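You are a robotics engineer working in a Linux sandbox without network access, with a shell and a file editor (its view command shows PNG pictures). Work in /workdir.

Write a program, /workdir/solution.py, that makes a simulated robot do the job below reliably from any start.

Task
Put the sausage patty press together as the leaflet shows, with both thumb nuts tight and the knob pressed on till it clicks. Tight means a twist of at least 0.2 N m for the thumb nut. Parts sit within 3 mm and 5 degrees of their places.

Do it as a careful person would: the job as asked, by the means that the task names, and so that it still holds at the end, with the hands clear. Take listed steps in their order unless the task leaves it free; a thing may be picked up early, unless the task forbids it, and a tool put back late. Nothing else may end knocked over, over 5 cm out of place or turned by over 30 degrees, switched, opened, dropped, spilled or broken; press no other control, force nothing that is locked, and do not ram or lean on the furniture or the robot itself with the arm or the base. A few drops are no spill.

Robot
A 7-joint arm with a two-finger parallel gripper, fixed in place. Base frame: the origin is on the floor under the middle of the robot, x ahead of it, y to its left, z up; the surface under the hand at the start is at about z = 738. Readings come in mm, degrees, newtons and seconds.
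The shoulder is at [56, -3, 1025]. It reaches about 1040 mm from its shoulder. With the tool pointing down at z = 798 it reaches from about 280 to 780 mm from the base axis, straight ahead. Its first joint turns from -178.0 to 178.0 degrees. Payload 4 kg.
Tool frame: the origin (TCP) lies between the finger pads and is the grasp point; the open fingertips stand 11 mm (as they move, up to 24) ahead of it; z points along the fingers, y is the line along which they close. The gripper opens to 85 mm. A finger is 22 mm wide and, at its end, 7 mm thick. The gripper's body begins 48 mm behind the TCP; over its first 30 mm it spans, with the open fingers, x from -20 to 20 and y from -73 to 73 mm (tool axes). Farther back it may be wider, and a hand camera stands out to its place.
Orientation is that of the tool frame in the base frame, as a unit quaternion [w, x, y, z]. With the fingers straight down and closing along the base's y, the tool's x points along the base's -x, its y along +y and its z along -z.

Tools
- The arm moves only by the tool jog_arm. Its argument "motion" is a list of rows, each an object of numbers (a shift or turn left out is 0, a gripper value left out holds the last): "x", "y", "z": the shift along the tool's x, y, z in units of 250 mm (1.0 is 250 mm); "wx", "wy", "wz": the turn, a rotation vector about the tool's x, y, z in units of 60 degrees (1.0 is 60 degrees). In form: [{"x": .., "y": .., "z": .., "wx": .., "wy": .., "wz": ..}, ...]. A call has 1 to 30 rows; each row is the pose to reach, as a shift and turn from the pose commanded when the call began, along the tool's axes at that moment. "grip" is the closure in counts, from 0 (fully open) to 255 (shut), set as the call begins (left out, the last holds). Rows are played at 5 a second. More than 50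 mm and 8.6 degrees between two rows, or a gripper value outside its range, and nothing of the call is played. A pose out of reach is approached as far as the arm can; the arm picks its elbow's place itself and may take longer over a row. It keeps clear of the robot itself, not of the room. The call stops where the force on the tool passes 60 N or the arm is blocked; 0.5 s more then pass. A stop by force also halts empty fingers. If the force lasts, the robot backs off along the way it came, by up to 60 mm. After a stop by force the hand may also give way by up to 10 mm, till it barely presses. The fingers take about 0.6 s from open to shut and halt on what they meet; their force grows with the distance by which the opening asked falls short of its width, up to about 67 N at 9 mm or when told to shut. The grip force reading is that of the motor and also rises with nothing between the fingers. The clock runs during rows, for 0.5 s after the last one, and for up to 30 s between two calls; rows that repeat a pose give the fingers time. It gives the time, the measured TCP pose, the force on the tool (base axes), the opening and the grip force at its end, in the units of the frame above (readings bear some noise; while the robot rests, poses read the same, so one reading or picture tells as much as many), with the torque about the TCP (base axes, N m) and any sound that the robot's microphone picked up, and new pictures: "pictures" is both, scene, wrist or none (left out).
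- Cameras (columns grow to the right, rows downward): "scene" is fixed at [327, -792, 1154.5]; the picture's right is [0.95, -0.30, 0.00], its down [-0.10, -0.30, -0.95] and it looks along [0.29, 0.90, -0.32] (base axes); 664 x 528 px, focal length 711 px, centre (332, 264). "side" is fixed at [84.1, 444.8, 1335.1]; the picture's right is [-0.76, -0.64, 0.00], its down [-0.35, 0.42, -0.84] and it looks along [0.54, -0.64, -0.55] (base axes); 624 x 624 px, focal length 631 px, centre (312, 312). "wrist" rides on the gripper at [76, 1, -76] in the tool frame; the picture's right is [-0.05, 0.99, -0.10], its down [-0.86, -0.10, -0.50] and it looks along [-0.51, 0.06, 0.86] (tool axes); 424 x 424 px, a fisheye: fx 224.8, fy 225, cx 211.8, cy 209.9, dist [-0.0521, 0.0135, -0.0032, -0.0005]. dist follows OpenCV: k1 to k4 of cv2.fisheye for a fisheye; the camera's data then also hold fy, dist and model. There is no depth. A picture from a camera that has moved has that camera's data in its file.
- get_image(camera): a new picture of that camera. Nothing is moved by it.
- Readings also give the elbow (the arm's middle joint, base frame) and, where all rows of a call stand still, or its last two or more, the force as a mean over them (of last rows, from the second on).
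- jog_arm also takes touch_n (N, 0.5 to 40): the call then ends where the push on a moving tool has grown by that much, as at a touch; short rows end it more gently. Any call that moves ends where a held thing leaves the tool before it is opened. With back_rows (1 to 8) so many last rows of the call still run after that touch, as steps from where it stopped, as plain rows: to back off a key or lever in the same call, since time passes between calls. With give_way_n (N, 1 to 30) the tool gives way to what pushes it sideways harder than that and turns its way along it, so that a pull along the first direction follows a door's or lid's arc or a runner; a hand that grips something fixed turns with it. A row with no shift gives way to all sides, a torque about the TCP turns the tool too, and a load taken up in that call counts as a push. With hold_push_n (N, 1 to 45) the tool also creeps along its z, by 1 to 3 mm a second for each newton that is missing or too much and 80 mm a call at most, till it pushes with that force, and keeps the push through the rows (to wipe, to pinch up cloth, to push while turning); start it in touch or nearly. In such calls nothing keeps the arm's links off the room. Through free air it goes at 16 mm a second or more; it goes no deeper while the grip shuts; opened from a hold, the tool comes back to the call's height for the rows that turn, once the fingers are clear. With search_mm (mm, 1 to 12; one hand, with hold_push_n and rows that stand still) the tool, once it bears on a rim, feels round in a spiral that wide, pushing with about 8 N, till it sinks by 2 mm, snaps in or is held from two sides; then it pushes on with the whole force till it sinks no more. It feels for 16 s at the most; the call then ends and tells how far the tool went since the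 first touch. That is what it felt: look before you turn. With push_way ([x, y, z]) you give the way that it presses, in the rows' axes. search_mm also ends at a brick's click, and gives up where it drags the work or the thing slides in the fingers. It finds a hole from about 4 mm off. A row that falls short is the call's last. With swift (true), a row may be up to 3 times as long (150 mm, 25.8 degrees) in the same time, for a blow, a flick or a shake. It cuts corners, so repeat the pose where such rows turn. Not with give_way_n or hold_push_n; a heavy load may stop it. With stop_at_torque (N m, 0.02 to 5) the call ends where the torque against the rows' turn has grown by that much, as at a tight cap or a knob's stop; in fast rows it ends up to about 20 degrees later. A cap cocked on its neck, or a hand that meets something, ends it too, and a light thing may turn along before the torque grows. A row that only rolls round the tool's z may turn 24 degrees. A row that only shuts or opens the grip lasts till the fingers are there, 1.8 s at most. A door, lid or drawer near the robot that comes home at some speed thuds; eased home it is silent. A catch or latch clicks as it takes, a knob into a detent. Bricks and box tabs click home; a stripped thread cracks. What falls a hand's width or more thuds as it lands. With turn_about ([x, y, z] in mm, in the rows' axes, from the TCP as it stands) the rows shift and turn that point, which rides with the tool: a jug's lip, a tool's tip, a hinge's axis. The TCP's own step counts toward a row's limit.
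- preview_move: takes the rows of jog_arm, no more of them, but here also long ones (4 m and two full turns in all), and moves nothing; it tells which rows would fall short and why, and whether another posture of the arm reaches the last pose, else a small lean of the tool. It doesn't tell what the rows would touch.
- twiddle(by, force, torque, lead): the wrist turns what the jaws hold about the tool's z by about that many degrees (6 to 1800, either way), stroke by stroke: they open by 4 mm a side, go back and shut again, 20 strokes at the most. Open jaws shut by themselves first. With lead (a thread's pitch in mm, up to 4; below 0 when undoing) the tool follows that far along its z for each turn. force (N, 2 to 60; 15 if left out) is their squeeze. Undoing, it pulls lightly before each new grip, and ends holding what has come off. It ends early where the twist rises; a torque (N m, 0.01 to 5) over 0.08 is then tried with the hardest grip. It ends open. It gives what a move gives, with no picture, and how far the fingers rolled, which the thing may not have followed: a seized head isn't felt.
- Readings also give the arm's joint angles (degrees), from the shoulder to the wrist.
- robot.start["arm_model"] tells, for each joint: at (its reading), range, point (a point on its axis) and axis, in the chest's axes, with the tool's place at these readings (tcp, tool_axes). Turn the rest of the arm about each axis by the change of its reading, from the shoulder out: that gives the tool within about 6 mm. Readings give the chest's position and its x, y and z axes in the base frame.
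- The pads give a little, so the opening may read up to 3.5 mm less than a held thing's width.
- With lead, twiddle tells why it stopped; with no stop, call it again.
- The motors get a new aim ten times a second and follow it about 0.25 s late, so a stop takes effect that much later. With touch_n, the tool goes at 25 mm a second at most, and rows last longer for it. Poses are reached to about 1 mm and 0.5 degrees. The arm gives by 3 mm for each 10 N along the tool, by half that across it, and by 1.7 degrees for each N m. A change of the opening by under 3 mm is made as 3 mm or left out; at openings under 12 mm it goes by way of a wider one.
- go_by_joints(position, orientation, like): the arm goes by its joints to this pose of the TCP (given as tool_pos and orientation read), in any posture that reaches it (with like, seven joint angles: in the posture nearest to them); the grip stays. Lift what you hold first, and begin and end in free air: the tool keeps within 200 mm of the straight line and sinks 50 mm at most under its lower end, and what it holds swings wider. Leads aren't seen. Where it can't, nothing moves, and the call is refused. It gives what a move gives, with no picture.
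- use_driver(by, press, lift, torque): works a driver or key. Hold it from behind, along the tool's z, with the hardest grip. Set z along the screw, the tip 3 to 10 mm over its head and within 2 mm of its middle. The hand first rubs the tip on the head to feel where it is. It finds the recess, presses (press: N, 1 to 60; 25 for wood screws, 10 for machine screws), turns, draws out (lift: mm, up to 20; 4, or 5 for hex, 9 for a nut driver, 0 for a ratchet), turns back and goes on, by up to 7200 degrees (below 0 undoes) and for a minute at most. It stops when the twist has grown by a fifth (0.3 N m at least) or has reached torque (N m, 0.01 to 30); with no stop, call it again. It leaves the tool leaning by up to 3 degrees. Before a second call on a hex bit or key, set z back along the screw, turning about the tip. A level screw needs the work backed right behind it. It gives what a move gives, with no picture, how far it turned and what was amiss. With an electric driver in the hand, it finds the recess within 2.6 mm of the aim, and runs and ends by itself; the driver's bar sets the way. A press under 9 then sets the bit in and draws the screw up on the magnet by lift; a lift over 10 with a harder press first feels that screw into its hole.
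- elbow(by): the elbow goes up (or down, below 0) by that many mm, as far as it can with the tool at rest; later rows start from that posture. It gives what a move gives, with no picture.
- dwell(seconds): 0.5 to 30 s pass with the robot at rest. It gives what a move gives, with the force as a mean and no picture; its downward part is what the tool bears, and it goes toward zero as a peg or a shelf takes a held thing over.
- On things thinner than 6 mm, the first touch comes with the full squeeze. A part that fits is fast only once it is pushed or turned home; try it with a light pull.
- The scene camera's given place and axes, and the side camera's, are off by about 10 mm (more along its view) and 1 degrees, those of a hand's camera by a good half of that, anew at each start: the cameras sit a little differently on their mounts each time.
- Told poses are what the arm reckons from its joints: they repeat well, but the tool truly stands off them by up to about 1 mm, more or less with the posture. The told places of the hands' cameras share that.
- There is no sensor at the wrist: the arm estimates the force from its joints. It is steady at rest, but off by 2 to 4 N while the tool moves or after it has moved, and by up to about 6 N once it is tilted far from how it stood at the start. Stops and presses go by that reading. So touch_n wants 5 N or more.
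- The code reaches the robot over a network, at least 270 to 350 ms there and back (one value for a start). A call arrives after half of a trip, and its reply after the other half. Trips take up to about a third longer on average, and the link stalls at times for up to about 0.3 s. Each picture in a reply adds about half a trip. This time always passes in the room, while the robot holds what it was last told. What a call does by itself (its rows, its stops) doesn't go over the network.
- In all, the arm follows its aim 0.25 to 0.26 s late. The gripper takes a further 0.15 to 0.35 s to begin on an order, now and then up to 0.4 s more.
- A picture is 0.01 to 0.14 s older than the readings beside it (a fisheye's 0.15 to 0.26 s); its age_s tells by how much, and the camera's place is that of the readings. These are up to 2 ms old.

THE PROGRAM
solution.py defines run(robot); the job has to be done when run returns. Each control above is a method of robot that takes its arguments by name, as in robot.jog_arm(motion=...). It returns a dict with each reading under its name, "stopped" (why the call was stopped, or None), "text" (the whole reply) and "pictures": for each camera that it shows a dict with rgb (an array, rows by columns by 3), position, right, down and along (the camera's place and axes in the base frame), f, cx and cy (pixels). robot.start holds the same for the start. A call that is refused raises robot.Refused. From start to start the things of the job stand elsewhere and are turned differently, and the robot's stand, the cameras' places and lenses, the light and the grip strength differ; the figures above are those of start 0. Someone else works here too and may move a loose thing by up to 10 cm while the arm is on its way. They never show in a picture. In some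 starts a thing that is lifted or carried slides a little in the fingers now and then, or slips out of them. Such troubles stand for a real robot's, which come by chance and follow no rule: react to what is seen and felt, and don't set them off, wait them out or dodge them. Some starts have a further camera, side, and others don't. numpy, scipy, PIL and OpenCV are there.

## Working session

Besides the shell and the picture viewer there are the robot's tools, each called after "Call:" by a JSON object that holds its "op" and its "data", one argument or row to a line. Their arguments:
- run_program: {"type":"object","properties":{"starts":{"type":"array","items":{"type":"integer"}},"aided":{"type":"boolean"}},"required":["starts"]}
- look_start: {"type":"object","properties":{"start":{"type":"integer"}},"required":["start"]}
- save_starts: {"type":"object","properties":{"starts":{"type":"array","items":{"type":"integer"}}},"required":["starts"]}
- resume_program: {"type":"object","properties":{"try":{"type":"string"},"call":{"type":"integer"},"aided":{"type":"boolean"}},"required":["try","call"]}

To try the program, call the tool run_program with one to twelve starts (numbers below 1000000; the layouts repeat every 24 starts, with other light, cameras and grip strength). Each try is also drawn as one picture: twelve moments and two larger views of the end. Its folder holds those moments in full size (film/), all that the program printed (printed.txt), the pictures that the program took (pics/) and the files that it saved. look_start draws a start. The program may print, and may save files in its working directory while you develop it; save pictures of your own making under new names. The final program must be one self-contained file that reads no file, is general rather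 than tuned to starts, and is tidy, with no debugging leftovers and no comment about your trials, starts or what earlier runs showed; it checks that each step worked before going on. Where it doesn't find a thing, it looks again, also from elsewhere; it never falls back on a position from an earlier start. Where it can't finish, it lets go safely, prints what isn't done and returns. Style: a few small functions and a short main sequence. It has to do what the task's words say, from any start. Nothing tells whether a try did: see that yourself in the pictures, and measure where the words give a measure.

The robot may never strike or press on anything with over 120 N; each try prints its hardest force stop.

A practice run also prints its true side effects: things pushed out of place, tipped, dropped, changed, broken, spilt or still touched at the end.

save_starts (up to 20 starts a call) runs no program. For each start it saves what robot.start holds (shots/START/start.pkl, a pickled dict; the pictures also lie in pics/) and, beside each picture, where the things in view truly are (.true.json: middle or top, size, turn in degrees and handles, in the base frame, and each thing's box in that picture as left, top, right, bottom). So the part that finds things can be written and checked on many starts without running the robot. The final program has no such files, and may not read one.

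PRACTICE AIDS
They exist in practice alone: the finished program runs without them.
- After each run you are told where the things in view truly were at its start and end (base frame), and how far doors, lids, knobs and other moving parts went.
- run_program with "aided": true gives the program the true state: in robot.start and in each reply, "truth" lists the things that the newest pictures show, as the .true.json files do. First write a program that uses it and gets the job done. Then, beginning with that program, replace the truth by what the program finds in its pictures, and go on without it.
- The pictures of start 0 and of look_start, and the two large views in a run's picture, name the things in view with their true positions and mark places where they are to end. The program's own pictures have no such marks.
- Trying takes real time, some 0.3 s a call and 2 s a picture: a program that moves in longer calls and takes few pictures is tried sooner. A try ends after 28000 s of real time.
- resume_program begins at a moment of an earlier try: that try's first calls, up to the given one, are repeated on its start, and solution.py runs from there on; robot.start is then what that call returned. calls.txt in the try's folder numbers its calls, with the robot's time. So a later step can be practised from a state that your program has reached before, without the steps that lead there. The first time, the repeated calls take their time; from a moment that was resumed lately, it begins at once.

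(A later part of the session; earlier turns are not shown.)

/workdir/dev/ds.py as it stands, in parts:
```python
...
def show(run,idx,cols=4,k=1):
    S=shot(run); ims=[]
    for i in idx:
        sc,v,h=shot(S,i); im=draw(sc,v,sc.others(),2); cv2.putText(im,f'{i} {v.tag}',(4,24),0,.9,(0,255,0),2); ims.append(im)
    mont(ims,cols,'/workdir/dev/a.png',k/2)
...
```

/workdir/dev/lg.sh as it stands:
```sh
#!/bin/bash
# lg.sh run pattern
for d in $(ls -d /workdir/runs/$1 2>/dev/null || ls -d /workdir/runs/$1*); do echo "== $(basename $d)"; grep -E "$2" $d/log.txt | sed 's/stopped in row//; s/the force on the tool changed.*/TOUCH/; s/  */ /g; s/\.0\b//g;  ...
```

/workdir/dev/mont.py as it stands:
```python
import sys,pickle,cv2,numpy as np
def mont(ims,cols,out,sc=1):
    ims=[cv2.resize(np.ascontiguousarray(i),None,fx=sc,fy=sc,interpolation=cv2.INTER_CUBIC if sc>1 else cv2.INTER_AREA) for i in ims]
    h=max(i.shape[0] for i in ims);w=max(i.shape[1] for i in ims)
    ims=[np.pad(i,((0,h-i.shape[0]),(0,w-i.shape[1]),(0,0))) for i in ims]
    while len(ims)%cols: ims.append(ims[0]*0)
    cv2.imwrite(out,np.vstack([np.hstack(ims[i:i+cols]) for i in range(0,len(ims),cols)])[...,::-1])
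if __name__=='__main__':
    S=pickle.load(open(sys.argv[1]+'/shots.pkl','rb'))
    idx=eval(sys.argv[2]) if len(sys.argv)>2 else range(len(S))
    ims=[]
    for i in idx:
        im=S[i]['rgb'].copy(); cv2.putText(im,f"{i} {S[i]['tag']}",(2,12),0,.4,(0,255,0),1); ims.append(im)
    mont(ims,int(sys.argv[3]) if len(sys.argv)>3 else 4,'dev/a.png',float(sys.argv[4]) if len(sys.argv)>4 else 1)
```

```bash
cd /workdir/dev; cat p3_find.py p4_arm.py p5_plan.py
```

```text
# ---------------------------------------------------------------- finding parts

CELL = 2.5
BORNE_OUT, CONVINCING = 0.4, 1.1


def clarity(scene, view, points):
    """How well a picture shows these points: best from near and from above."""
    rays = origin(scene.camera(view)) - points
    return scene.in_sight(view, points) * (200 * rays[..., 2] ** 2 / norm(rays, axis=-1) ** 3) ** 3


def best_views(scene, views, part):
    rated = [(clarity(scene, view, part.hull(scene)).mean(), view) for view in views]
    return [view for rating, view in sorted(rated, key=lambda pair: -pair[0])[:3] if rating > 0]


def level_grid(centre, radius, height, step):
    steps = np.arange(-radius, radius + 1, step)
    return np.dstack(np.meshgrid(centre[0] + steps, centre[1] + steps, height))


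def from_above(scene, views, grid):
    """The pictures blended on a level grid, and the cells that any of them shows."""
    colours = [sample(view.rgb, scene.pixels(view, grid)) for view in views]
    weights = np.array([cv2.resize(clarity(scene, view, grid[2::4, 2::4]), grid.shape[:2]) for view in views])
    return np.float32(np.average(colours, 0, np.stack([weights ** 2 + 1e-12] * 3, -1))), weights.max(0) > 1e-3


def resting(scene, part, tilt, yaw=0):
    """The part's pose when it rests with its middle over the origin."""
    pose = turn(z=yaw) @ turn(y=tilt) @ shift(z=-scene.scale * part.shape.height / 2)
    return shift(z=-moved(pose, scene.scale * part.shape.points)[:, 2].min()) @ pose


def likeness(scene, part, tints, edges):
    """For each cell of a blend, how much a patch with the part's footprint and tint stands out there."""
    columns = np.array([level_grid((0, 0), 46 * CELL, z, CELL) for z in range(2, 32, 4)])
    patch = np.uint8(scene.distance(part, columns).min(0) < 0.5)
    core, rim = cv2.erode(patch, None), cv2.dilate(patch, None, iterations=3) - patch
    contrast = cv2.filter2D(tints, -1, core / core.sum() - rim / rim.sum())
    model = edge_directions(np.float32(np.dstack([patch + 0.3 * core] * 3)) * 4)
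    outline = sum(cv2.filter2D(edges[..., k], -1, model[..., k]) for k in (0, 1)) / norm(model, axis=2).sum()
    return (contrast > 0.12) * (outline + 0.5 * np.minimum(contrast, 0.5))


def likely_poses(scene, views, part, near, radius, tilt=0):
    """The poses, at the level of the point near, where the part's likeness is highest, with their likeness."""
    size = scene.scale * part.shape.solids[0][3].max(0)
    grid = level_grid(near, radius + 90, near[2] + (size[0] if tilt % 180 else size[1] - 1), CELL)
    colours, allowed = from_above(scene, views, grid)
    tints, edges = np.log(colours + 10) @ part.shape.tint, edge_directions(colours)
    allowed &= abs(grid - near).max(2) < radius
    for other in scene.others(*scene.group(part)):
        allowed &= scene.distance(other, level_grid(near, radius + 90, near[2] + 14, CELL)) > 8
    headings = range(0, 180, 4) if not part.shape.round else range(0, 360, 10) if tilt % 180 else [0]
    poses, scores = [resting(scene, part, tilt, yaw) for yaw in headings], []
    for part.pose in poses:
        scores.append(likeness(scene, part, tints, edges))
    score, best = np.max(scores, 0) * allowed, np.argmax(scores, 0)
    peaks = np.argwhere((score == ndimage.maximum_filter(score, 11)) & (score > 0.01))
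    peaks = sorted(map(tuple, peaks), key=lambda cell: -score[cell])[:1 + radius // 45]
    return [(shift(*grid[cell][:2], near[2]) @ poses[best[cell]], score[cell]) for cell in peaks]


def settle(scene, views, part, reach, angles=None):
    """Shifts a part level by up to reach, and turns it, to where the pictures show it; gives its support."""
    angles = angles or ((0,) if part.shape.round else range(-4, 5))
    middle, start, votes = part.middle(scene), part.pose, []
    offsets = level_grid((0, 0), reach, 0, 1.5).reshape(-1, 3)

    def apply(values):
        part.pose = shift(*middle + (*values[:2], 0)) @ turn(z=values[2]) @ shift(*-middle) @ start
        if part is scene.base:
            scene.restack()

    for angle in angles:
        apply((0, 0, angle))
        votes.append(scene.support(views, part, offsets))
    i, j = np.unravel_index(np.argmax(votes), np.shape(votes))
    best = np.r_[offsets[j, :2], angles[i]]
    scene.fit(views, scene.group(part), lambda values: apply(best + values), (3, 3, min(max(angles), 3)), (2.5, 1.5))
    return scene.support(views, part)[0]


def likeliest(scene, views, part, poses):
    """Settles a part from each of these poses and keeps the one that explains the most edges."""
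    rated = []
    for part.pose in poses:
        beyond_chance = settle(scene, views, part, 6) - 0.35
        rated.append((beyond_chance * sum(len(scene.outline(view, part)[0]) for view in views), part.pose))
    part.pose = max(rated, key=lambda pair: pair[0])[1]


def prop_up(scene, views, part):
    """Lets a part that touches another rise and tilt, if the pictures bear that out better."""
    middle, flat, before = shift(*part.middle(scene)), part.pose, scene.support(views, part)[0]

    def apply(values):
        part.pose = middle @ from_twist(values) @ inverse(middle) @ flat

    if part is not scene.base and any(scene.distance(other, part.hull(scene)).min() < 4 for other in scene.others(part)):
        scene.fit(views, [part], apply, (5, 5, 8, 12, 12, 12), (8, 6, 4, 3, 2, 1.5))
        if scene.support(views, part)[0] < max(before, BORNE_OUT) + 0.1:
            part.pose = flat
    return scene.support(views, part)[0]


def sightings(scene, views, part, near, radius, tilts=(0,)):
    """Rating, middle and pose of each spot where the pictures may show the part."""
    found, last = [], part.pose
    for tilt in tilts:
        for part.pose, score in likely_poses(scene, views, part, near, radius, tilt):
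            clearest = best_views(scene, views, part)
            settle(scene, clearest, part, 9, range(0, 360, 10) if tilt % 180 else None)
            support = prop_up(scene, clearest, part)
            if support > BORNE_OUT:
                found.append((support + score, part.middle(scene), part.pose))
    part.pose = last
    return found


def stray_sightings(scene, views, part, spot, radius):
    """Sightings of a part however it lies, on the table or on the base's plate, the best first."""
    found = sightings(scene, views, part, (*spot[:2], scene.table), radius, part.shape.tilts)
    if part is not scene.base and scene.distance(scene.base, spot) < radius:
        plate = moved(scene.base.pose, (0, 0, scene.scale * PLATE_TOP))
        found += [seen for seen in sightings(scene, views, part, plate, 89, part.shape.tilts)
                  if scene.distance(scene.base, np.r_[seen[1][:2], plate[2]]) < 20]
    return sorted((seen for seen in found if seen[0] > CONVINCING), key=lambda seen: -seen[0])


def identify(scene, views, parts):
    """Finds the loose parts. Some look alike, so the spots are shared out for the best total rating."""
    found = [(row, *seen) for row, part in enumerate(parts)
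             for seen in sightings(scene, views, part, origin(scene.base.pose), 500)]
    spots = np.array([middle for _, _, middle, _ in found])
    ratings, poses = np.zeros((len(parts), len(found))), {}
    for row, rating, middle, pose in sorted(found, key=lambda seen: seen[1]):
        column = np.argmax(norm((spots - middle)[:, :2], axis=1) < 22)
        ratings[row, column], poses[row, column] = rating, pose
    for row, column in zip(*linear_sum_assignment(ratings, maximize=True)):
        parts[row].pose = poses.get((row, column))


# ---------------------------------------------------------------- the arm

SHOULDER = np.array([60, 0, 1025])
UPPER_ARM, FOREARM, WRIST_TO_TCP, REACH = 421, 314, 309.5, 720


class Trouble(Exception):
    """A step did not go as it should."""


class OutOfReach(Trouble):
    """The arm fell short of a pose."""


def hand_pose(point, yaw, pitch=0):
    """Fingers down with the camera toward yaw; pitch tips them toward the camera's side."""
    return shift(*point) @ turn(z=yaw) @ turn(x=180) @ turn(y=pitch)


def bearing(point):
    return heading(point - SHOULDER)


def wrist(pose):
    return moved(pose, (0, 0, -WRIST_TO_TCP)) - SHOULDER


def wrist_angles(pose):
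    """The sizes of the last three joint angles, with the elbow up."""
    span = norm(wrist(pose))
    bend = np.arccos(np.clip((span ** 2 + FOREARM ** 2 - UPPER_ARM ** 2) / (2 * span * FOREARM), -1, 1))
    forearm = turn(z=heading(wrist(pose))) @ turn(y=90 + np.degrees(bend - np.arcsin(wrist(pose)[2] / span)))
    local = inverse(forearm) @ pose
    return np.abs([heading(local[:2, 2]), np.degrees(np.arccos(np.clip(local[2, 2], -1, 1))), heading(local[2, :2])])


def strain(pose):
    """How far a pose lies beyond the arm's easy range; 0 within it."""
    swivel, bend, roll = wrist_angles(pose)
    span = norm(wrist(pose))
    return np.maximum([span - REACH, 300 - span, swivel - 100, 12 - bend, bend - 110, roll - 140], 0).sum()


def within_reach(pose):
    """The pose, leaning outward about the fingertips as far as the arm needs."""
    tips = shift(*moved(pose, (0, 0, 20))) @ turn(z=bearing(origin(pose)))
    for lean in range(60):
        leaning = tips @ turn(y=-lean) @ inverse(tips) @ pose
        if norm(wrist(leaning)) <= REACH:
            break
    return leaning


def attitude(pose, roll=0):
    """Place, lean and yaw; the yaw is counted so that no way between two poses passes the wrist's stop."""
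    axis = np.cross((0, 0, -1), pose[:3, 2])
    lean = axis * np.degrees(np.arctan2(norm(axis), -pose[2, 2])) / (norm(axis) + 1e-12)
    ahead = bearing(origin(pose)) + roll
    return np.r_[origin(pose), lean[:2], ahead + wrap(heading((turn(*-lean) @ pose)[:, 0]) - ahead)]


class Arm:
    def __init__(self, robot):
        self.robot, self.clicked = robot, False
        self.reply = self.pose = self.aim = self.opening = None

    def call(self, name, **arguments):
        """Runs a control and notes its readings; gives why it stopped."""
        try:
            self.reply = getattr(self.robot, name)(**arguments)
        except self.robot.Refused as refusal:
            raise Trouble(f"{name} was refused ({refusal})") from refusal
        self.pose = shift(*self.reply["tool_pos"])
        self.pose[:3, :3] = Rotation.from_quat(np.roll(self.reply["orientation"], -1)).as_matrix()
        self.opening = self.reply["finger_gap"]
        self.clicked |= any(sound in str(self.reply.get("heard")) for sound in ("snap", "click"))
        if name not in ("jog_arm", "dwell"):
            self.aim = self.pose
        return self.reply["stopped"] or ""

    def unfold(self):
        """Takes a posture with the elbow up and the wrist in the middle of its range."""
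        orientation = np.roll(Rotation.from_matrix(hand_pose((0, 0, 0), 0, 10)[:3, :3]).as_quat(), 1)
        self.call("go_by_joints", position=[490, 80, 1040], orientation=orientation.tolist(),
                  like=[10, 20, 0, 90, 0, 60, -10])

    def play(self, poses, **options):
        rows = [twist(inverse(self.aim) @ pose) / (250, 250, 250, 60, 60, 60) for pose in poses]
        motion = [dict(zip(("x", "y", "z", "wx", "wy", "wz"), row.tolist())) for row in rows]
        stopped = self.call("jog_arm", motion=motion, **options)
        miss = twist(inverse(poses[-1]) @ self.pose)
        self.aim = self.pose if stopped or norm(miss) > 3 else poses[-1] @ from_twist(0.3 * miss)
        return stopped

    def path(self, goal, step):
        start = attitude(self.aim, self.reply["joint angles"][6])
        way = attitude(goal) - start
        count = int(max(norm(way[:3]) / step, norm(way[3:]) / 7)) + 1
        return [shift(x, y, z) @ turn(u, v) @ hand_pose((0, 0, 0), yaw)
                for x, y, z, u, v, yaw in np.linspace(start, start + way, count + 1)[1:]]

    def move(self, goal, step=40, **options):
        """Goes straight to a pose; gives whether a touch that was asked for stopped it."""
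        for _ in range(4):
            stopped = self.play(self.path(goal, step)[:30], **options)
            if "left the tool" in stopped or stopped and not options:
                raise Trouble(stopped.split(";")[0].split(": ")[-1])
            if stopped or norm(twist(inverse(goal) @ self.pose)) < 4:
                return bool(stopped)
        raise OutOfReach("a pose was out of reach")

    def grip(self, opening):
        self.play([self.aim], grip=int(np.clip(round(3 * (85 - opening)), 0, 255)))

    def look(self):
        self.call("dwell", seconds=0.5)
        return View(self.robot.get_image(camera="wrist")["pictures"]["wrist"], self.pose, self.opening)


# ---------------------------------------------------------------- planning

PITCHES = (0, 8, 15, 22, 30, 45, 58, -20, -33, -45)
FINGER_PLAY = 16


def yaws(part):
    return range(0, 360, 15 if part.shape.round else 180)


def grasps(scene, part, pitch):
    """Poses of the tool, at this pitch, whose fingers close level across the part."""
    low = moved(part.pose, (0, 0, scene.scale * part.grip)) - (0, 0, 9)
    low[2] = max(low[2], part.hull(scene)[:, 2].min() + 1.5)
    corner = 11 if pitch >= 0 else -11
    leaning = shift(x=pitch / 5 - corner) @ turn(y=pitch) @ shift(x=corner, z=-tip_length(scene.scale * part.width))
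    axis = part.pose[:3, 2 if part.shape.round else 0]
    headings = yaws(part) if abs(axis[2]) > 0.98 else (heading(axis), heading(-axis))
    return [hand_pose(low, yaw) @ leaning for yaw in headings]


def most_upright(scene, part, in_hand):
    """The smallest tilt at which a part that is held so can be set down, with the hand clear of the table."""
    for tilt in (sign * tilt for tilt in part.shape.tilts for sign in (1, -1)):
        tool = resting_tool(scene, part, in_hand, tilt)
        if tool[2, 2] < -0.45 and moved(tool, hand_corners(0)[4:])[:, 2].min() > 5:
            break
    return tilt


def resting_tool(scene, part, in_hand, tilt):
    """The tool's pose when the part that it holds rests at the origin with this tilt."""
    tool = hand_pose((0, 0, 0), 0, heading((-in_hand[2, 2], in_hand[0, 2])) - tilt)
    return shift(*origin(resting(scene, part, tilt)) - origin(tool @ in_hand)) @ tool


class Room:
    """Rates poses of the hand by the room that it has among the other parts.

    Only the table between the robot and the parts is known to be free; beyond it, things may rise steeply.
    """

    def __init__(self, scene, part, opening):
        self.scene, self.opening = scene, opening
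        self.obstacles = cKDTree(np.vstack([other.hull(scene) for other in scene.others(part)]))

    def outside(self, points):
        return (points[..., :2] @ self.scene.free[:, :2].T + self.scene.free[:, 2]).max(-1)

    def cost(self, tool):
        near = self.obstacles.data[self.obstacles.query_ball_point(moved(tool, (0, 0, -100)), 180)]
        local = moved(inverse(tool), near)
        gap = np.minimum(hand_distance(local, self.opening), wrist_distance(local)).min(initial=25)
        corners = moved(tool, hand_corners(self.opening))
        beyond = np.maximum(self.outside(corners) - 0.5 * (corners[:, 2] - self.scene.table), 0)
        awkward = 30 * (strain(tool) + strain(within_reach(shift(z=170) @ tool))) + wrist_angles(tool)[2] / 15
        return 25 - gap + 12 * max(6 - gap, 0) + 0.7 * beyond.max() + awkward

    def best(self, tools):
        return min(tools, key=self.cost)


def plan_pick(scene, part, shunned):
    """The tool's pose for taking a part: so that it can go on the press if it is upright, else be turned up."""
    width = scene.scale * part.width
    room, options = Room(scene, part, width + FINGER_PLAY), []
    for pitch in PITCHES:
        tools = grasps(scene, part, pitch)
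        hold = inverse(part.pose) @ tools[0]
        placing = min(60, *(room.cost(scene.seat(part) @ turn(z=yaw) @ hold) for yaw in yaws(part)))
        for tool in tools:
            if len(tools) == 2:
                tool = within_reach(tool)
                tool = shift(z=abs(tool[2, 1]) * (width / 2 + 7)) @ tool
            if not part.upright():
                placing = 3 * abs(most_upright(scene, part, inverse(tool) @ part.pose))
            tried = sum(40 * (tool[:3, 1] @ other[:3, 1]) ** 8 for other in shunned)
            options.append((room.cost(tool) + placing + 0.8 * abs(pitch) + 600 * abs(tool[2, 1]) + tried, tool))
    return min(options, key=lambda option: option[0])[1]


def plan_set_down(scene, part, in_hand):
    """The tool's pose for putting the held part, as upright as it can, on a free spot where it is easy to take."""
    room, here = Room(scene, part, scene.scale * part.width + FINGER_PLAY), origin(part.pose)
    tilt = most_upright(scene, part, in_hand)
    level = resting_tool(scene, part, in_hand, tilt)
    part.pose = level @ in_hand
    hull, taken = part.hull(scene)[::5], cKDTree(room.obstacles.data[:, :2])
    next_grasps = [tool for pitch in ((-33, 58) if tilt else (0,)) for tool in grasps(scene, part, pitch)[:2]
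                   if most_upright(scene, part, inverse(tool) @ part.pose) == 0] or [level]

    def cost(place):
        placed = moved(place, hull)
        crowded = 3 * max(60 - taken.query(placed[:, :2])[0].min(), 0) + 4 * max(room.outside(placed).max() + 10, 0)
        far = 0.4 * abs(norm((origin(place) - SHOULDER)[:2]) - 520) + 0.05 * norm(origin(place) - here)
        return crowded + far + room.cost(place @ level) + min(room.cost(place @ tool) for tool in next_grasps)

    spots = level_grid(origin(scene.base.pose), 390, scene.table, 30).reshape(-1, 3)
    return min((shift(*spot) @ turn(z=bearing(spot) + roll) for spot in spots[room.outside(spots) < 0]
                for roll in ((-100, -70, 70, 100) if tilt else range(-90, 91, 45))), key=cost) @ level


def viewpoint(scene, target, roll, pitch, height):
    """A pose of the tool at this height from which the camera has the table at the target ahead of the fingers."""
    target = np.r_[target[:2], scene.table]
    tool = hand_pose((0, 0, scene.table + height), bearing(target) + roll, pitch)
    eye, ray = moved(tool, CAMERA), tool[:3, :3] @ (-0.36, 0, 1)
    return within_reach(shift(*(target - eye - ray * (target[2] - eye[2]) / ray[2])) @ tool)
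```

```bash
cd /workdir/dev; cat p6_job.py; cat harness.py
```

```text
# ---------------------------------------------------------------- the job

SNUG, TIGHT, THREAD_PITCH = 0.15, 0.4, 1.25
UPRIGHT_REACH = 695


class Job:
    def __init__(self, robot):
        self.arm, self.scene = Arm(robot), Scene()
        self.held = self.in_hand = None

    # ---- moving about

    def lifted(self, tool):
        """The pose straight above this one at which the hand and its load pass over everything."""
        points = hand_corners(self.arm.opening)
        if self.held:
            points = np.vstack([points, moved(self.in_hand, self.scene.scale * self.held.shape.points)])
        tops = [part.hull(self.scene)[:, 2].max() for part in self.scene.others(self.held)]
        rise = max(tops + [self.scene.table + STUD_TOP]) + 18 - moved(tool, points)[:, 2].min()
        return within_reach(shift(z=max(rise, 0)) @ tool)

    def rise(self):
        self.arm.move(self.lifted(self.arm.aim), step=25)

    def hover(self, tool):
        """Goes over a pose; if the arm falls short, it tries once more from a fresh posture."""
        try:
            self.arm.move(self.lifted(tool), step=30 if self.held else 45)
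        except OutOfReach:
            self.arm.unfold()
            self.arm.move(self.lifted(tool), step=30)

    def release(self):
        if self.held:
            self.held.pose = self.arm.pose @ self.in_hand
        self.arm.grip(self.arm.opening + FINGER_PLAY - 3)
        self.held = None
        self.rise()

    # ---- looking

    def look_from(self, tools):
        views = []
        for tool in tools:
            self.hover(tool)
            views.append(self.arm.look())
        return views

    def sweep(self, x):
        return self.look_from(within_reach(hand_pose((x, y, 1010), 0, 22)) for y in range(-320, 481, 200))

    def look_round(self, target, height):
        stations = ((-110, 15), (0, 0), (110, 0), (0, 28))
        tools = [viewpoint(self.scene, target, roll, pitch, height) for roll, pitch in stations]
        return self.look_from(tool for tool in tools if strain(tool) <= min(map(strain, tools)) + 20)

    def survey(self):
        """Finds the base, calibrates the camera on it and finds the other parts."""
        self.arm.unfold()
        self.arm.grip(85)
        for x in (540, 600, 480):
            scene = self.scene = Scene()
            base, views = scene.base, self.sweep(x)
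            base.pose = likely_poses(scene, views, base, (600, 50, scene.table), 600)[0][0]
            scene.calibrate(best_views(scene, views, base), [base], (10, 8, 5, 3, 2))
            views += self.look_round(origin(base.pose), 165)
            scene.calibrate(views, [base], (14, 10, 6, 3, 2, 1.5))
            identify(scene, views, scene.parts[1:])
            if scene.support(views, base)[0] > 0.55 and scene.others() == scene.parts:
                scene.calibrate(views, scene.parts, (2, 1.5))
                scene.free = ConvexHull(np.vstack([SHOULDER] + [part.hull(scene) for part in scene.parts])[:, :2]).equations
                return
        raise Trouble("not all parts were found")

    def search(self, part):
        """Finds a part that is not where it was, however it lies: first near there, then on the whole table."""
        scene, spot = self.scene, part.middle(self.scene)
        if not self.held:
            self.arm.grip(85)
        views = self.look_from(viewpoint(scene, spot, roll, 15, 220) for roll in (-60, 60))
        for radius in (150, 450):
            for _, middle, _ in stray_sightings(scene, views, part, spot, radius)[:1]:
                close = self.look_round(middle, 120)
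                found = stray_sightings(scene, close, part, middle, 40)
                if found:
                    return likeliest(scene, close, part, [pose for *_, pose in found])
            views += self.sweep(540)
        raise Trouble(f"the {part.name} is nowhere to be seen")

    def search_base(self):
        """Finds the base anew. Its ends look alike, so it is taken to have turned by the lesser angle."""
        base, last = self.scene.base, self.scene.base.pose
        self.search(base)
        if base.pose[:3, 0] @ last[:3, 0] < 0:
            base.pose = base.pose @ turn(z=180)
        self.scene.restack()

    def follow_base(self, view):
        """Updates the place of the base and of what sits on it."""
        if settle(self.scene, [view], self.scene.base, 6) < BORNE_OUT:
            self.rise()
            self.search_base()
            raise Trouble("the base was not where it had been")
        self.scene.restack()

    def follow_held(self, view):
        """Updates how the held part sits in the fingers."""
        scene, part = self.scene, self.held
        if abs(view.opening - scene.scale * part.width) > 5:
            raise Trouble(f"the {part.name} is not between the fingers")
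        part.pose = expected = view.tool @ self.in_hand
        drops = np.outer(np.arange(0, 12, 0.5), (0, 0, -1))
        votes = scene.support([view], part, drops) + 0.1 * (drops[:, 2] == 0)
        if settle(scene, [view], part, 6, (0,)) < votes.max() + 0.03:
            part.pose = shift(*drops[votes.argmax()]) @ expected
        self.in_hand = inverse(view.tool) @ part.pose
        if votes[0] < BORNE_OUT or norm(origin(part.pose - expected)) > 2.7:
            raise Trouble(f"the {part.name} has slid in the fingers")

    # ---- handling

    def pick(self, part):
        scene, arm, shunned = self.scene, self.arm, []
        width = scene.scale * part.width
        for _ in range(5):
            hold = inverse(part.pose) @ plan_pick(scene, part, shunned)
            arm.grip(85)
            self.hover(part.pose @ hold)
            if settle(scene, [arm.look()], part, 6) < BORNE_OUT:
                self.search(part)
                continue
            tool = part.pose @ hold
            arm.grip(width + FINGER_PLAY)
            if not arm.move(tool, step=6, touch_n=8):
                arm.grip(0)
                if abs(arm.opening - width) < 4:
                    view = arm.look()
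                    likeliest(scene, [view], part, part.either_way_up(scene))
                    self.held, self.in_hand = part, inverse(view.tool) @ part.pose
                    self.rise()
                    return self.follow_held(arm.look())
                arm.grip(width + FINGER_PLAY)
            shunned.append(tool)
            self.rise()
        raise Trouble(f"the {part.name} could not be gripped")

    def set_down(self):
        """Puts the held part on a free spot of the table."""
        self.held.pose = self.arm.pose @ self.in_hand
        tool = plan_set_down(self.scene, self.held, self.in_hand)
        self.hover(tool)
        if not self.arm.move(shift(z=10) @ tool, step=6, touch_n=8):
            self.arm.move(shift(z=-10) @ tool, step=2, touch_n=7)
        self.release()

    def insert(self):
        """Lowers the held part to its seat, if this grip allows it. From a rim it is lifted and tried a little aside."""
        scene, arm, part = self.scene, self.arm, self.held
        room = Room(scene, part, arm.opening + FINGER_PLAY)

        def tool(yaw, x=0, y=0, z=0):
            return shift(x, y, z) @ scene.seat(part) @ turn(z=yaw) @ inverse(self.in_hand)

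        def check():
            view = arm.look()
            self.follow_held(view)
            self.follow_base(view)

        yaw = min(yaws(part), key=lambda angle: room.cost(tool(angle)))
        if not part.upright() or room.cost(tool(yaw)) > 90 or abs(tool(yaw)[2, 1]) > 0.03:
            return
        self.hover(tool(yaw))
        check()
        for x, y in ((0, 0), (0, 0), (1.5, 0), (-1.5, 0), (0, 1.5), (0, -1.5)):
            arm.move(tool(yaw, z=part.entry + 8), step=12)
            check()
            arm.move(tool(yaw, x, y, part.entry + 4), step=4)
            arm.move(tool(yaw, x, y, -6), step=2.5, touch_n=7)
            if (arm.pose @ self.in_hand - scene.seat(part))[2, 3] < 2:
                self.release()
                part.pose = scene.seat(part)
                if settle(scene, [arm.look()], part, 3) < BORNE_OUT:
                    raise Trouble(f"the {part.name} is not seen on its seat")
                return scene.stack.append(part)
            arm.move(shift(z=5) @ arm.aim, step=5)
        raise Trouble(f"the {part.name} does not go onto its seat")

    def let_go(self):
        """Frees the hand; what it still holds is put down on the table."""
        if self.held and self.arm.opening > 5:
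            self.rise()
            self.set_down()
        else:
            self.release()

    # ---- the steps

    def draw_nearer(self):
        """Slides the base by its far post toward the robot, if the upright hand would not reach that post."""
        scene, arm = self.scene, self.arm
        posts = moved(scene.base.pose, scene.scale * np.array([(-POST_X, 0, 60), (POST_X, 0, 60)]))
        distance, post = max(zip(norm((posts - SHOULDER)[:, :2], axis=1), posts), key=lambda pair: pair[0])
        if distance < UPRIGHT_REACH + 5:
            return
        tool = within_reach(hand_pose(post, bearing(post)))
        pull = shift(*moved(turn(z=bearing(post)), (UPRIGHT_REACH - distance, 0, 0)))
        arm.grip(40)
        self.hover(tool)
        self.follow_base(arm.look())
        if arm.move(tool, step=6, touch_n=8):
            raise Trouble("the hand did not get down to the post")
        arm.grip(0)
        arm.move(pull @ tool, step=3, touch_n=30)
        self.release()
        self.search_base()

    def put_on(self, part):
        for attempt in range(10):
            try:
                if attempt:
                    self.let_go()
                    self.search(part)
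                self.pick(part)
                self.insert()
                if part in self.scene.stack:
                    return
            except Trouble as trouble:
                print(f"Trying again: {trouble}.")
        raise Trouble(f"the {part.name} could not be put on")

    def last_stroke(self):
        """Turns the nut slowly, pressing the base down so that it cannot turn along; gives whether it came tight."""
        arm = self.arm
        arm.grip(0)
        arm.play([arm.aim] * 6, hold_push_n=15)
        stopped = arm.play([arm.aim @ turn(z=angle) for angle in range(1, 31)], hold_push_n=15, stop_at_torque=TIGHT)
        return "torque" in stopped

    def tighten(self, nut):
        """Runs a nut down till it is snug, then turns it tight."""
        scene, arm, snug = self.scene, self.arm, False
        hold = inverse(nut.pose) @ shift(z=-4.5) @ Room(scene, nut, 45).best(grasps(scene, nut, 0))
        self.hover(nut.pose @ hold)
        self.follow_base(arm.look())
        for _ in range(12):
            arm.grip(42)
            if arm.move(shift(z=-2 * snug) @ nut.pose @ hold, step=5, touch_n=8):
                raise Trouble(f"the hand did not get down to the {nut.name}")
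            if not snug:
                snug = bool(arm.call("twiddle", by=720, force=15, torque=SNUG, lead=THREAD_PITCH))
            elif snug := self.last_stroke():
                nut.seat = (*nut.seat[:2], BAR_TOP)
                scene.restack()
                return self.release()
            if arm.opening < scene.scale * nut.width - 4:
                raise Trouble(f"the {nut.name} is not between the fingers")
        raise Trouble(f"the {nut.name} did not come tight")

    def press(self, knob):
        """Pushes on the knob with the shut fingertips, harder and harder, till it clicks."""
        scene, arm = self.scene, self.arm

        def tool():
            top = moved(knob.pose, (0, 0, scene.scale * KNOB.height + tip_length(0) + 5))
            return within_reach(hand_pose(top, bearing(top)))

        arm.grip(0)
        self.hover(tool())
        self.follow_base(arm.look())
        arm.move(tool(), step=5)
        arm.move(shift(z=-12) @ tool(), step=2.5, touch_n=7)
        for force in (20, 30, 38, 45, 45):
            arm.play([arm.aim] * 8, hold_push_n=force)
            if arm.clicked:
                break
        self.rise()
        if not arm.clicked:
            raise Trouble("the knob did not click")

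    def inspect(self):
        """Checks in new pictures that all parts but the disc, which is hidden, still sit at their places."""
        scene = self.scene
        self.arm.grip(85)
        views = self.look_round(scene.base.middle(scene), 220)
        settle(scene, views, scene.base, 6)
        for part in scene.stack[1:]:
            if settle(scene, views, part, 3) < 0.3 or norm(origin(part.pose - scene.seat(part))) > 3:
                raise Trouble(f"the {part.name} is not seen at its place")

    def persist(self, step, *parts):
        """Runs a step, and twice more if need be."""
        for _ in range(2):
            try:
                return step(*parts)
            except Trouble as trouble:
                print(f"Trying again: {trouble}.")
                self.let_go()
        step(*parts)

    def withdraw(self):
        try:
            self.let_go()
            self.arm.move(within_reach(shift(z=60) @ self.arm.aim))
        except Trouble as trouble:
            print(f"The hand is not clear: {trouble}.")


def run(robot):
    job = Job(robot)
    try:
        job.persist(job.survey)
        job.persist(job.draw_nearer)
        for part in job.scene.parts[1:]:
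            job.put_on(part)
            if part.shape is NUT:
                job.persist(job.tighten, part)
            if part.shape is KNOB:
                job.persist(job.press, part)
        job.persist(job.inspect)
        print("The press is put together: both nuts are tight and the knob has clicked.")
    except Trouble as trouble:
        loose = [part.name for part in job.scene.parts[1:] if part not in job.scene.stack]
        print(f"Not done: {trouble}. Parts not on the press: {', '.join(loose) or 'none'}.")
    job.withdraw()


# ======== dev harness
import builtins, pickle, time, traceback, functools
np.set_printoptions(precision=1, suppress=True, linewidth=200)
_S = dict(shots=[], depth=0, job=None, truth={}, ncall=0, tag='')
_N = {'base': 'press base', 'knob': 'press knob', 'first thumb nut': 'thumb nut', 'second thumb nut': 'thumb nut'}
def log(*a):
    with open('log.txt', 'a') as f: builtins.print(' ' * _S['depth'], *a, file=f)
def print(*a): log('PRINT', *a); builtins.print(*a)
def _err(part):
    L = [t for t in (_S['shots'][-1]['truth'] or []) if t['name'] == _N.get(part.name, part.name)]
    if not L or part.pose is None: return ''
    c = moved(part.pose, (0, 0, part.shape.height * _S['job'].scene.scale / 2)); t = min(L, key=lambda t: norm(c - t['centre']))
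    return f"err {c - t['centre']} tilt {np.degrees(np.arccos(np.clip(part.pose[2, 2], -1, 1))):.1f}/{t['tilt']}" + ('' if part.shape.round else f" yaw {wrap(heading(part.pose[:, 0]) - t['yaw'], 180):.1f}")
def _wrap(cls, name):
    f = getattr(cls, name)
    @functools.wraps(f)
    def g(self, *a, **k):
        _S['job'] = self; old = _S['tag']; _S['tag'] = name
        log(f'> {name}', *[x.name for x in a if isinstance(x, Part)], 'call', _S['ncall']); _S['depth'] += 1
        try: return f(self, *a, **k)
        finally:
            _S['depth'] -= 1; _S['tag'] = old
            if name in ('survey', 'put_on', 'tighten'):
                sc = self.scene; pickle.dump((sc.mount, sc.table, sc.scale, getattr(sc, 'free', None), [(p.pose, p in sc.stack) for p in sc.parts]), open(f"state{_S['ncall']}.pkl", 'wb'))
                if name == 'survey': log('table', sc.table, 'scale', sc.scale, twist(sc.mount), [origin(p.pose)[:2] for p in sc.others()])
    setattr(cls, name, g)
for _n in 'survey search pick set_down insert let_go put_on tighten press draw_nearer inspect last_stroke'.split():
    if hasattr(Job, _n): _wrap(Job, _n)
_settle, _identify = settle, identify
def settle(scene, views, part, *a, **k):
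    if _S.get('quiet'): return _settle(scene, views, part, *a, **k)
    p0 = part.pose; s0 = scene.support(views, part)[0]; e0 = _err(part); s = _settle(scene, views, part, *a, **k)
    log(f"settle {part.name} v{len(_S['shots']) - 1} {s0:.2f}->{s:.2f} d(tool) {views[0].tool[:3, :3].T @ (part.pose - p0)[:3, 3]} rot {norm(twist(inverse(p0) @ part.pose)[3:]):.1f}", _err(part), '| was ' + e0 if len(a) > 1 else '')
    return s
_sightings = sightings
def sightings(scene, views, part, *a, **k):
    _S['quiet'] = 1; t = time.time(); r = _sightings(scene, views, part, *a, **k); _S['quiet'] = 0; out = []; p0 = part.pose
    for rating, m, part.pose in sorted(r, key=lambda x: -x[0])[:4 if len(a) > 2 else 2]:
        out.append(f'{rating:.2f}({scene.support(best_views(scene, views, part), part)[0]:.2f}) {m.round().astype(int)} t{np.degrees(np.arccos(np.clip(part.pose[2, 2], -1, 1))):.0f};')
    part.pose = p0
    log(f"sight {part.name} v{len(_S['shots']) - 1} {time.time() - t:.0f}s", *out, 'TRUE', [(t['centre'], t['tilt']) for t in (_S['shots'][-1]['truth'] or []) if t['name'] == _N.get(part.name, part.name)]); return r
class _Robot:
    def __init__(s, r): s.r = r; s.start = r.start; s.Refused = r.Refused
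    def __getattr__(s, n):
        def f(**k):
            r = getattr(s.r, n)(**k); _S['ncall'] += 1
            if n == 'get_image':
                j = _S['job']; a = j.arm; sc = j.scene; pic = dict(r['pictures'][k['camera']])
                pic.update(tag=_S['tag'], p=origin(a.pose), R=a.pose[:3, :3].copy(), truth=r.get('truth'), gap=a.opening, state=(sc.mount, sc.table, sc.scale, [p.pose for p in sc.parts]), held=j.held and sc.parts.index(j.held), in_hand=j.in_hand)
                _S['shots'].append(pic)
            elif r['stopped'] or r.get('heard') or n == 'twiddle' or any('reach' in x for x in r) or set(k) & {'hold_push_n', 'stop_at_torque'} or k.get('grip') == 255:
                log(f"#{_S['ncall']} {n} t {r['clock']:.0f}", {a: b for a, b in k.items() if a != 'motion'}, r['tool_pos'], 'F', r['ft_force'], 'T', r['wrist_torque'], 'gap', r['finger_gap'], 'j', np.array(r['joint angles'])[[2, 5, 6]], str(r['stopped']).split(';')[0][:60], r.get('heard') or '', r.get('fingers rolled') or '', 'UNREACHED' * any('reach' in x for x in r))
            return r
        return f
_run = run
def run(robot):
    t = time.time()
    try: _run(_Robot(robot))
    except Exception: print(traceback.format_exc()[-700:])
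    finally:
        log('END real %.0f' % (time.time() - t), 'sim', _S['job'].arm.reply['clock']); pickle.dump(_S['shots'], open('shots.pkl', 'wb'))
```

```bash
cd /workdir/dev; cat t19.py; cat ds.py; ls ../runs | tail -30
```

```text
from ds import *
def stretch(v,knee,g):
    if not hasattr(v,'raw'): v.raw=v.rgb
    v.rgb=v.raw+g*np.maximum(v.raw-knee,0); v.edges=edge_directions(v.rgb)
D=[]
for run,j,ex in(('019_start1',9,(24,62,63,64)),('013_start1',9,()),('019_start7',9,(9,10,11)),('019_start13',8,())):
    S=shot(run); sc=shot(S,j)[0]; V=[mkview(s) for s in S[:j]]
    c=[t for v in V for t in v.truth if t['name']=='grooved disc'][0]['centre']; D.append((sc,V,c,[(mkview(S[i]),S[i]) for i in ex]))
x=D[0][1][2].raw; print(np.percentile(x[150:170,200:220],[1,10,50,90,99]))
for knee,g in((255,0),(220,2),(220,4),(235,5),(200,2)):
    o=[]
    for sc,V,c,E in D:
        for v in V+[e[0] for e in E]: stretch(v,knee,g)
        P=[p.pose for p in sc.parts]; p=sc.parts[1]
        F=sightings(sc,V,p,origin(sc.base.pose),500)
        o.append('T %.2f F %.2f'%(max([r for r,m,_ in F if norm(m-c)<8]+[0]),max([r for r,m,_ in F if norm(m-c)>=8]+[0])))
        for v,s in E:
            p.pose=v.tool@s['in_hand'] if s['held'] else shift(*c[:2],sc.table); o.append('%.2f'%settle(sc,[v],p,1.5))
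        o.append('|')
    print(knee,g,*o)
import glob,pickle,json,sys,time
sys.path.insert(0,'/workdir/dev')
from mont import mont
for f in sorted(glob.glob('/workdir/dev/p[0-9]_*.py')): exec(compile(open(f).read(),f,'exec'))
np.set_printoptions(precision=2,suppress=True,linewidth=170)
NAMES={'press base':'BASE','grooved disc':'DISC','patty ring':'RING','plunger':'PLUNGER','cross bar':'BAR','thumb nut':'NUT','press knob':'KNOB'}
def mkview(s):
    T=shift(*s['p']); T[:3,:3]=s['R']; v=View(s,T,s['gap']); v.tag=s['tag']; v.truth=s['truth']; return v
def load(n):
    d=glob.glob(f'/workdir/runs/0[01][90]_start{n}')[0]
    V=[mkview(s) for s in pickle.load(open(d+'/shots.pkl','rb'))]
    T={}
    for c in('scene','side','wrist'):
        for t in json.load(open(f'/workdir/shots/{n}/pics/000_{c}.true.json'))['things']:
            if t['name'] in NAMES: T[(t['name'],tuple(t['centre']))]=t
    return V,sorted(T.values(),key=lambda t:list(NAMES).index(t['name']))
def draw(sc,v,parts,k=3,box=None):
    im=cv2.resize(np.clip(v.rgb,0,255).astype(np.uint8),None,fx=k,fy=k,interpolation=cv2.INTER_CUBIC)
    for p in parts:
        _,px,n=sc.outline(v,p); b=np.ones(len(px))
        for q,bb in zip(px,b): cv2.circle(im,tuple(np.round(((q+.5)*k-.5)*8).astype(int)),7,(0,255,0) if bb else (0,200,255),-1,cv2.LINE_AA,3)
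    if box:
        c,w=box; c=np.clip(np.array(c),w//2,424-w//2).astype(int); im=im[(c[1]-w//2)*k:(c[1]+w//2)*k,(c[0]-w//2)*k:(c[0]+w//2)*k]
    return im
def init(T):
    sc=Scene(); sc.table=T[0]['foot_top_z'][0]; sc.scale=T[0]['size'][0]/170
    for t,p in zip(T,sc.parts):
        p.pose=shift(*t['centre'][:2],sc.table)@turn(z=t['yaw'])
    return sc
def shot(run,i=None):
    S=pickle.load(open(f'/workdir/runs/{run}/shots.pkl','rb')) if isinstance(run,str) else run
    if i is None: return S
    s=S[i]; v=mkview(s); sc=Scene(); sc.mount,sc.table,sc.scale,P=s['state']
    for p,q in zip(sc.parts,P): p.pose=q
    h=None
    if s['held']: h=sc.parts[s['held']]; h.pose=v.tool@s['in_hand']
    return sc,v,h
def show(run,idx,cols=4,k=1):
    S=shot(run); ims=[]
    for i in idx:
        sc,v,h=shot(S,i); im=draw(sc,v,sc.others(),2); cv2.putText(im,f'{i} {v.tag}',(4,24),0,.9,(0,255,0),2); ims.append(im)
    mont(ims,cols,'/workdir/dev/a.png',k/2)
def full(run,i):
    sc,v,h=shot(run,i); st=pickle.load(open(sorted(glob.glob(f'/workdir/runs/{run}/state*.pkl'),key=lambda f:int(f.split('state')[-1][:-4]))[0],'rb')); sc.free=st[3]
    sc.stack=[p for p in sc.parts[1:] if p is not h and p.pose is not None and norm((origin(p.pose)-origin(sc.seat(p)))*(1,1,.3))<4]
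    for p in sc.stack:
        if p.shape is NUT and p.pose[2,3]<sc.seat(p)[2,3]-4: p.seat=(*p.seat[:2],94)
    return sc,v,h
def calib(n):
    V,T=load(n); sc=Scene(); sc.mount,sc.table,sc.scale,P=pickle.load(open('/workdir/dev/cal.pkl','rb'))[n]
    for p,q in zip(sc.parts,P): p.pose=q
    sc.free=ConvexHull(np.vstack([SHOULDER]+[p.hull(sc) for p in sc.parts])[:,:2]).equations
    return sc,V
014_start3
014_start6
014_start7
014_start8
015_start2
016_start2
017_start0
017_start10
017_start14
017_start4
017_start5
017_start6
018_start0
018_start10
018_start14
018_start3
018_start4
018_start6
019_start1
019_start11
019_start12
019_start13
019_start15
019_start16
019_start17
019_start18
019_start19
019_start7
019_start8
019_start9
```

```bash
cd /workdir/dev; sed -i 's/D\[0\]\[1\]\[2\]\.raw/D[0][1][2].rgb/' t19.py; time python3 t19.py
```

```text
[ 87.  93. 105. 255. 255.]
255 0 T 1.05 F 1.13 0.31 0.51 0.52 0.21 | T 1.06 F 0.00 | T 2.10 F 0.00 0.83 0.68 0.71 | T 2.07 F 1.07 |
220 2 T 1.62 F 1.12 0.44 0.68 0.60 0.33 | T 1.62 F 1.19 | T 2.09 F 0.00 0.83 0.68 0.71 | T 2.07 F 1.15 |
220 4 T 1.73 F 1.12 0.45 0.72 0.62 0.36 | T 1.73 F 1.16 | T 2.09 F 0.00 0.83 0.68 0.71 | T 2.07 F 1.20 |
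235 5 T 1.76 F 1.12 0.44 0.72 0.63 0.36 | T 1.77 F 1.18 | T 2.10 F 0.00 0.83 0.68 0.71 | T 2.07 F 1.09 |
200 2 T 1.60 F 1.15 0.43 0.67 0.60 0.33 | T 1.61 F 1.21 | T 2.09 F 0.00 0.83 0.68 0.71 | T 2.07 F 1.36 |
real	0m20.485s
user	0m19.892s
sys	0m1.047s
```

```bash
cd /workdir/dev; cat > /tmp/s.py <<'E'
from ds import *
show('019_start1',[1,2,3,24,62,63],cols=3,k=1.2)
E
cp /tmp/s.py s_.py; python3 s_.py; ./lg.sh 019_start1 'PRINT|sight grooved|settle grooved|> put_on' 190 | head -70
```

```text
== 019_start1
 sight disc v8 3s 1.26(.52) [481 179 741] t0; 1.11(.40) [879 115 741] t0; TRUE [([494, 22, 741], 0)]
 > put_on disc call 29
 settle disc v9 .05->.16 d(tool) [-5. -7.2 -2.1] rot 0 err [380.7 97.8 .4] tilt 0/0 
 sight disc v11 2s 1.21(.54) [862 112 760] t90; 1.19(.48) [843 149 760] t90; 1.09(.40) [841 87 760] t90; TRUE [([494, 22, 741], 0)]
 sight disc v15 1s TRUE [([494, 22, 741], 0)]
 sight disc v20 8s 1.19(.54) [494 21 741] t0; 1.15(.48) [862 112 760] t90; 1.10(.45) [494 21 741] t180; TRUE [([494, 22, 741], 0)]
 sight disc v20 2s TRUE [([494, 22, 741], 0)]
 sight disc v23 1s 1.55(.65) [493 21 741] t0; 1.44(.54) [493 21 741] t180; TRUE [([494, 22, 741], 0)]
 settle disc v23 .65->.66 d(tool) [-. . -.] rot 0 err [-.7 -.6 .4] tilt 0/0 
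 settle disc v23 .54->.54 d(tool) [-. .1 -. ] rot 0 err [-.7 -.6 .4] tilt 180/0 
 settle disc v24 .29->.33 d(tool) [-.9 .6 . ] rot 0 err [-1.7 -1. .4] tilt 0/0 
 sight disc v26 4s 1.02(.43) [570 44 760] t90; TRUE [([494, 22, 741], 0)]
 sight disc v26 2s TRUE [([494, 22, 741], 0)]
 sight disc v31 9s .97(.44) [494 21 741] t0; TRUE [([494, 22, 741], 0)]
 sight disc v31 2s TRUE [([494, 22, 741], 0)]
 PRINT Trying again: the disc is nowhere to be seen.
 sight disc v38 2s 1.07(.45) [599 31 760] t90; TRUE [([494, 22, 741], 0)]
 sight disc v38 2s 1.08(.42) [569 118 776] t90; TRUE [([494, 22, 741], 0)]
 sight disc v43 7s .93(.42) [494 21 741] t0; TRUE [([494, 22, 741], 0)]
 sight disc v43 2s TRUE [([494, 22, 741], 0)]
 PRINT Trying again: the disc is nowhere to be seen.
 sight disc v50 2s 1.18(.54) [589 42 748] t80; 1.12(.48) [494 21 741] t0; 1.03(.41) [561 100 760] t90; 1.03(.41) [566 109 760] t90; TRUE [([494, 22, 741], 0)]
 sight disc v50 2s 1.09(.40) [569 117 776] t90; 1.08(.41) [561 102 776] t90; TRUE [([494, 22, 741], 0)]
 sight disc v53 1s TRUE [([494, 22, 741], 0)]
 sight disc v53 2s TRUE [([494, 22, 741], 0)]
 sight disc v58 7s 1.11(.48) [494 21 741] t0; TRUE [([494, 22, 741], 0)]
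 sight disc v58 2s 1.08(.42) [570 118 776] t90; TRUE [([494, 22, 741], 0)]
 sight disc v61 1s 1.15(.49) [493 21 741] t0; 1.06(.41) [493 21 741] t180; TRUE [([494, 22, 741], 0)]
 settle disc v61 .49->.50 d(tool) [-. .1 -. ] rot 0 err [-.6 -.9 .4] tilt 0/0 
 settle disc v62 .47->.51 d(tool) [-.9 -.4 . ] rot 0 err [-1.3 -.2 .4] tilt 0/0 
 settle disc v63 .26->.52 d(tool) [ 1.6 -.2 . ] rot 0 err [ .3 -.4 .4] tilt 0/0 
 settle disc v63 .23->.45 d(tool) [ 1.6 -.2 . ] rot 0 err [ .3 -.5 .4] tilt 180/0 
 settle disc v64 .21->.23 d(tool) [-6.2 2.1 -. ] rot 0 err [-6.6 -.8 .3] tilt 0/0 | was err [-. -.4 .3] tilt 0/0
 PRINT Trying again: the disc has slid in the fingers.
 sight disc v66 3s 1.27(.55) [479 57 741] t0; 1.17(.45) [479 57 741] t180; 1.10(.44) [597 34 760] t90; 1.03(.41) [601 178 760] t90; TRUE [([479, 58, 741], 0)]
 sight disc v66 1s TRUE [([479, 58, 741], 0)]
 sight disc v69 1s 1.49(.65) [478 58 741] t0; 1.38(.54) [478 58 741] t180; TRUE [([479, 58, 741], 0)]
 settle disc v69 .65->.65 d(tool) [. . .] rot 0 err [-.5 .1 .4] tilt 0/0 
 settle disc v69 .54->.53 d(tool) [-. . -.] rot 0 err [-.5 .1 .4] tilt 180/0 
 settle disc v70 .53->.53 d(tool) [ . .4 -. ] rot 0 err [-.3 -.3 .4] tilt 0/0 
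 settle disc v71 .51->.64 d(tool) [ 1. .5 -. ] rot 0 err [ .9 -.3 .4] tilt 0/0 
 settle disc v71 .44->.55 d(tool) [ 1. .4 -. ] rot 0 err [ .8 -.2 .4] tilt 180/0 
 settle disc v72 .29->.29 d(tool) [ .7 .1 -. ] rot 0 err [ 1.4 -.6 .8] tilt 0/0 | was err [ .8 -.9 .8] tilt 0/0
 PRINT Trying again: the disc has slid in the fingers.
 sight disc v74 2s 1.20(.52) [415 84 741] t0; 1.12(.44) [415 84 741] t180; .99(.52) [568 48 760] t90; TRUE [([416, 84, 741], 0)]
 sight disc v74 1s TRUE [([416, 84, 741], 0)]
 sight disc v77 1s 1.46(.62) [416 83 741] t0; 1.35(.52) [416 83 741] t180; TRUE [([416, 84, 741], 0)]
 settle disc v77 .62->.63 d(tool) [-. . .] rot 0 err [ .1 -.6 .4] tilt 0/0 
 settle disc v77 .52->.52 d(tool) [-. . -.] rot 0 err [ .1 -.6 .4] tilt 180/0 
 settle disc v78 .58->.61 d(tool) [-.2 -.2 . ] rot 0 err [-.2 -.4 .4] tilt 0/0 
 settle disc v79 .39->.53 d(tool) [1.4 .5 . ] rot 0 err [ 1.3 -.6 .4] tilt 0/0 
 settle disc v79 .35->.49 d(tool) [1.3 .5 . ] rot 0 err [ 1.2 -.6 .4] tilt 180/0 
 settle disc v80 .46->.48 d(tool) [ .2 -.2 -. ] rot 0 err [ 1.2 -.2 -.3] tilt 0/0 | was err [ 1.1 -.4 -.3] tilt 0/0
 settle disc v81 .44->.46 d(tool) [ .4 -.1 . ] rot 0 err [.8 .3 .3] tilt .2/0 | was err [.4 .1 .3] tilt .2/0
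 settle disc v82 .71->.71 d(tool) [-.1 .2 -. ] rot 0 err [ .7 -.4 .7] tilt .2/0 | was err [ .7 -.2 .7] tilt .2/0
 settle disc v83 .89->.86 d(tool) [-.8 . -. ] rot 0 err [-.4 . -. ] tilt 0/0 
 > put_on ring call 290
 > put_on plunger call 314
 > put_on bar call 338
 > put_on first nut call 392
 > put_on second nut call 435
 > put_on knob call 478
 PRINT The press is put together: both nuts are tight and the knob has clicked.
```

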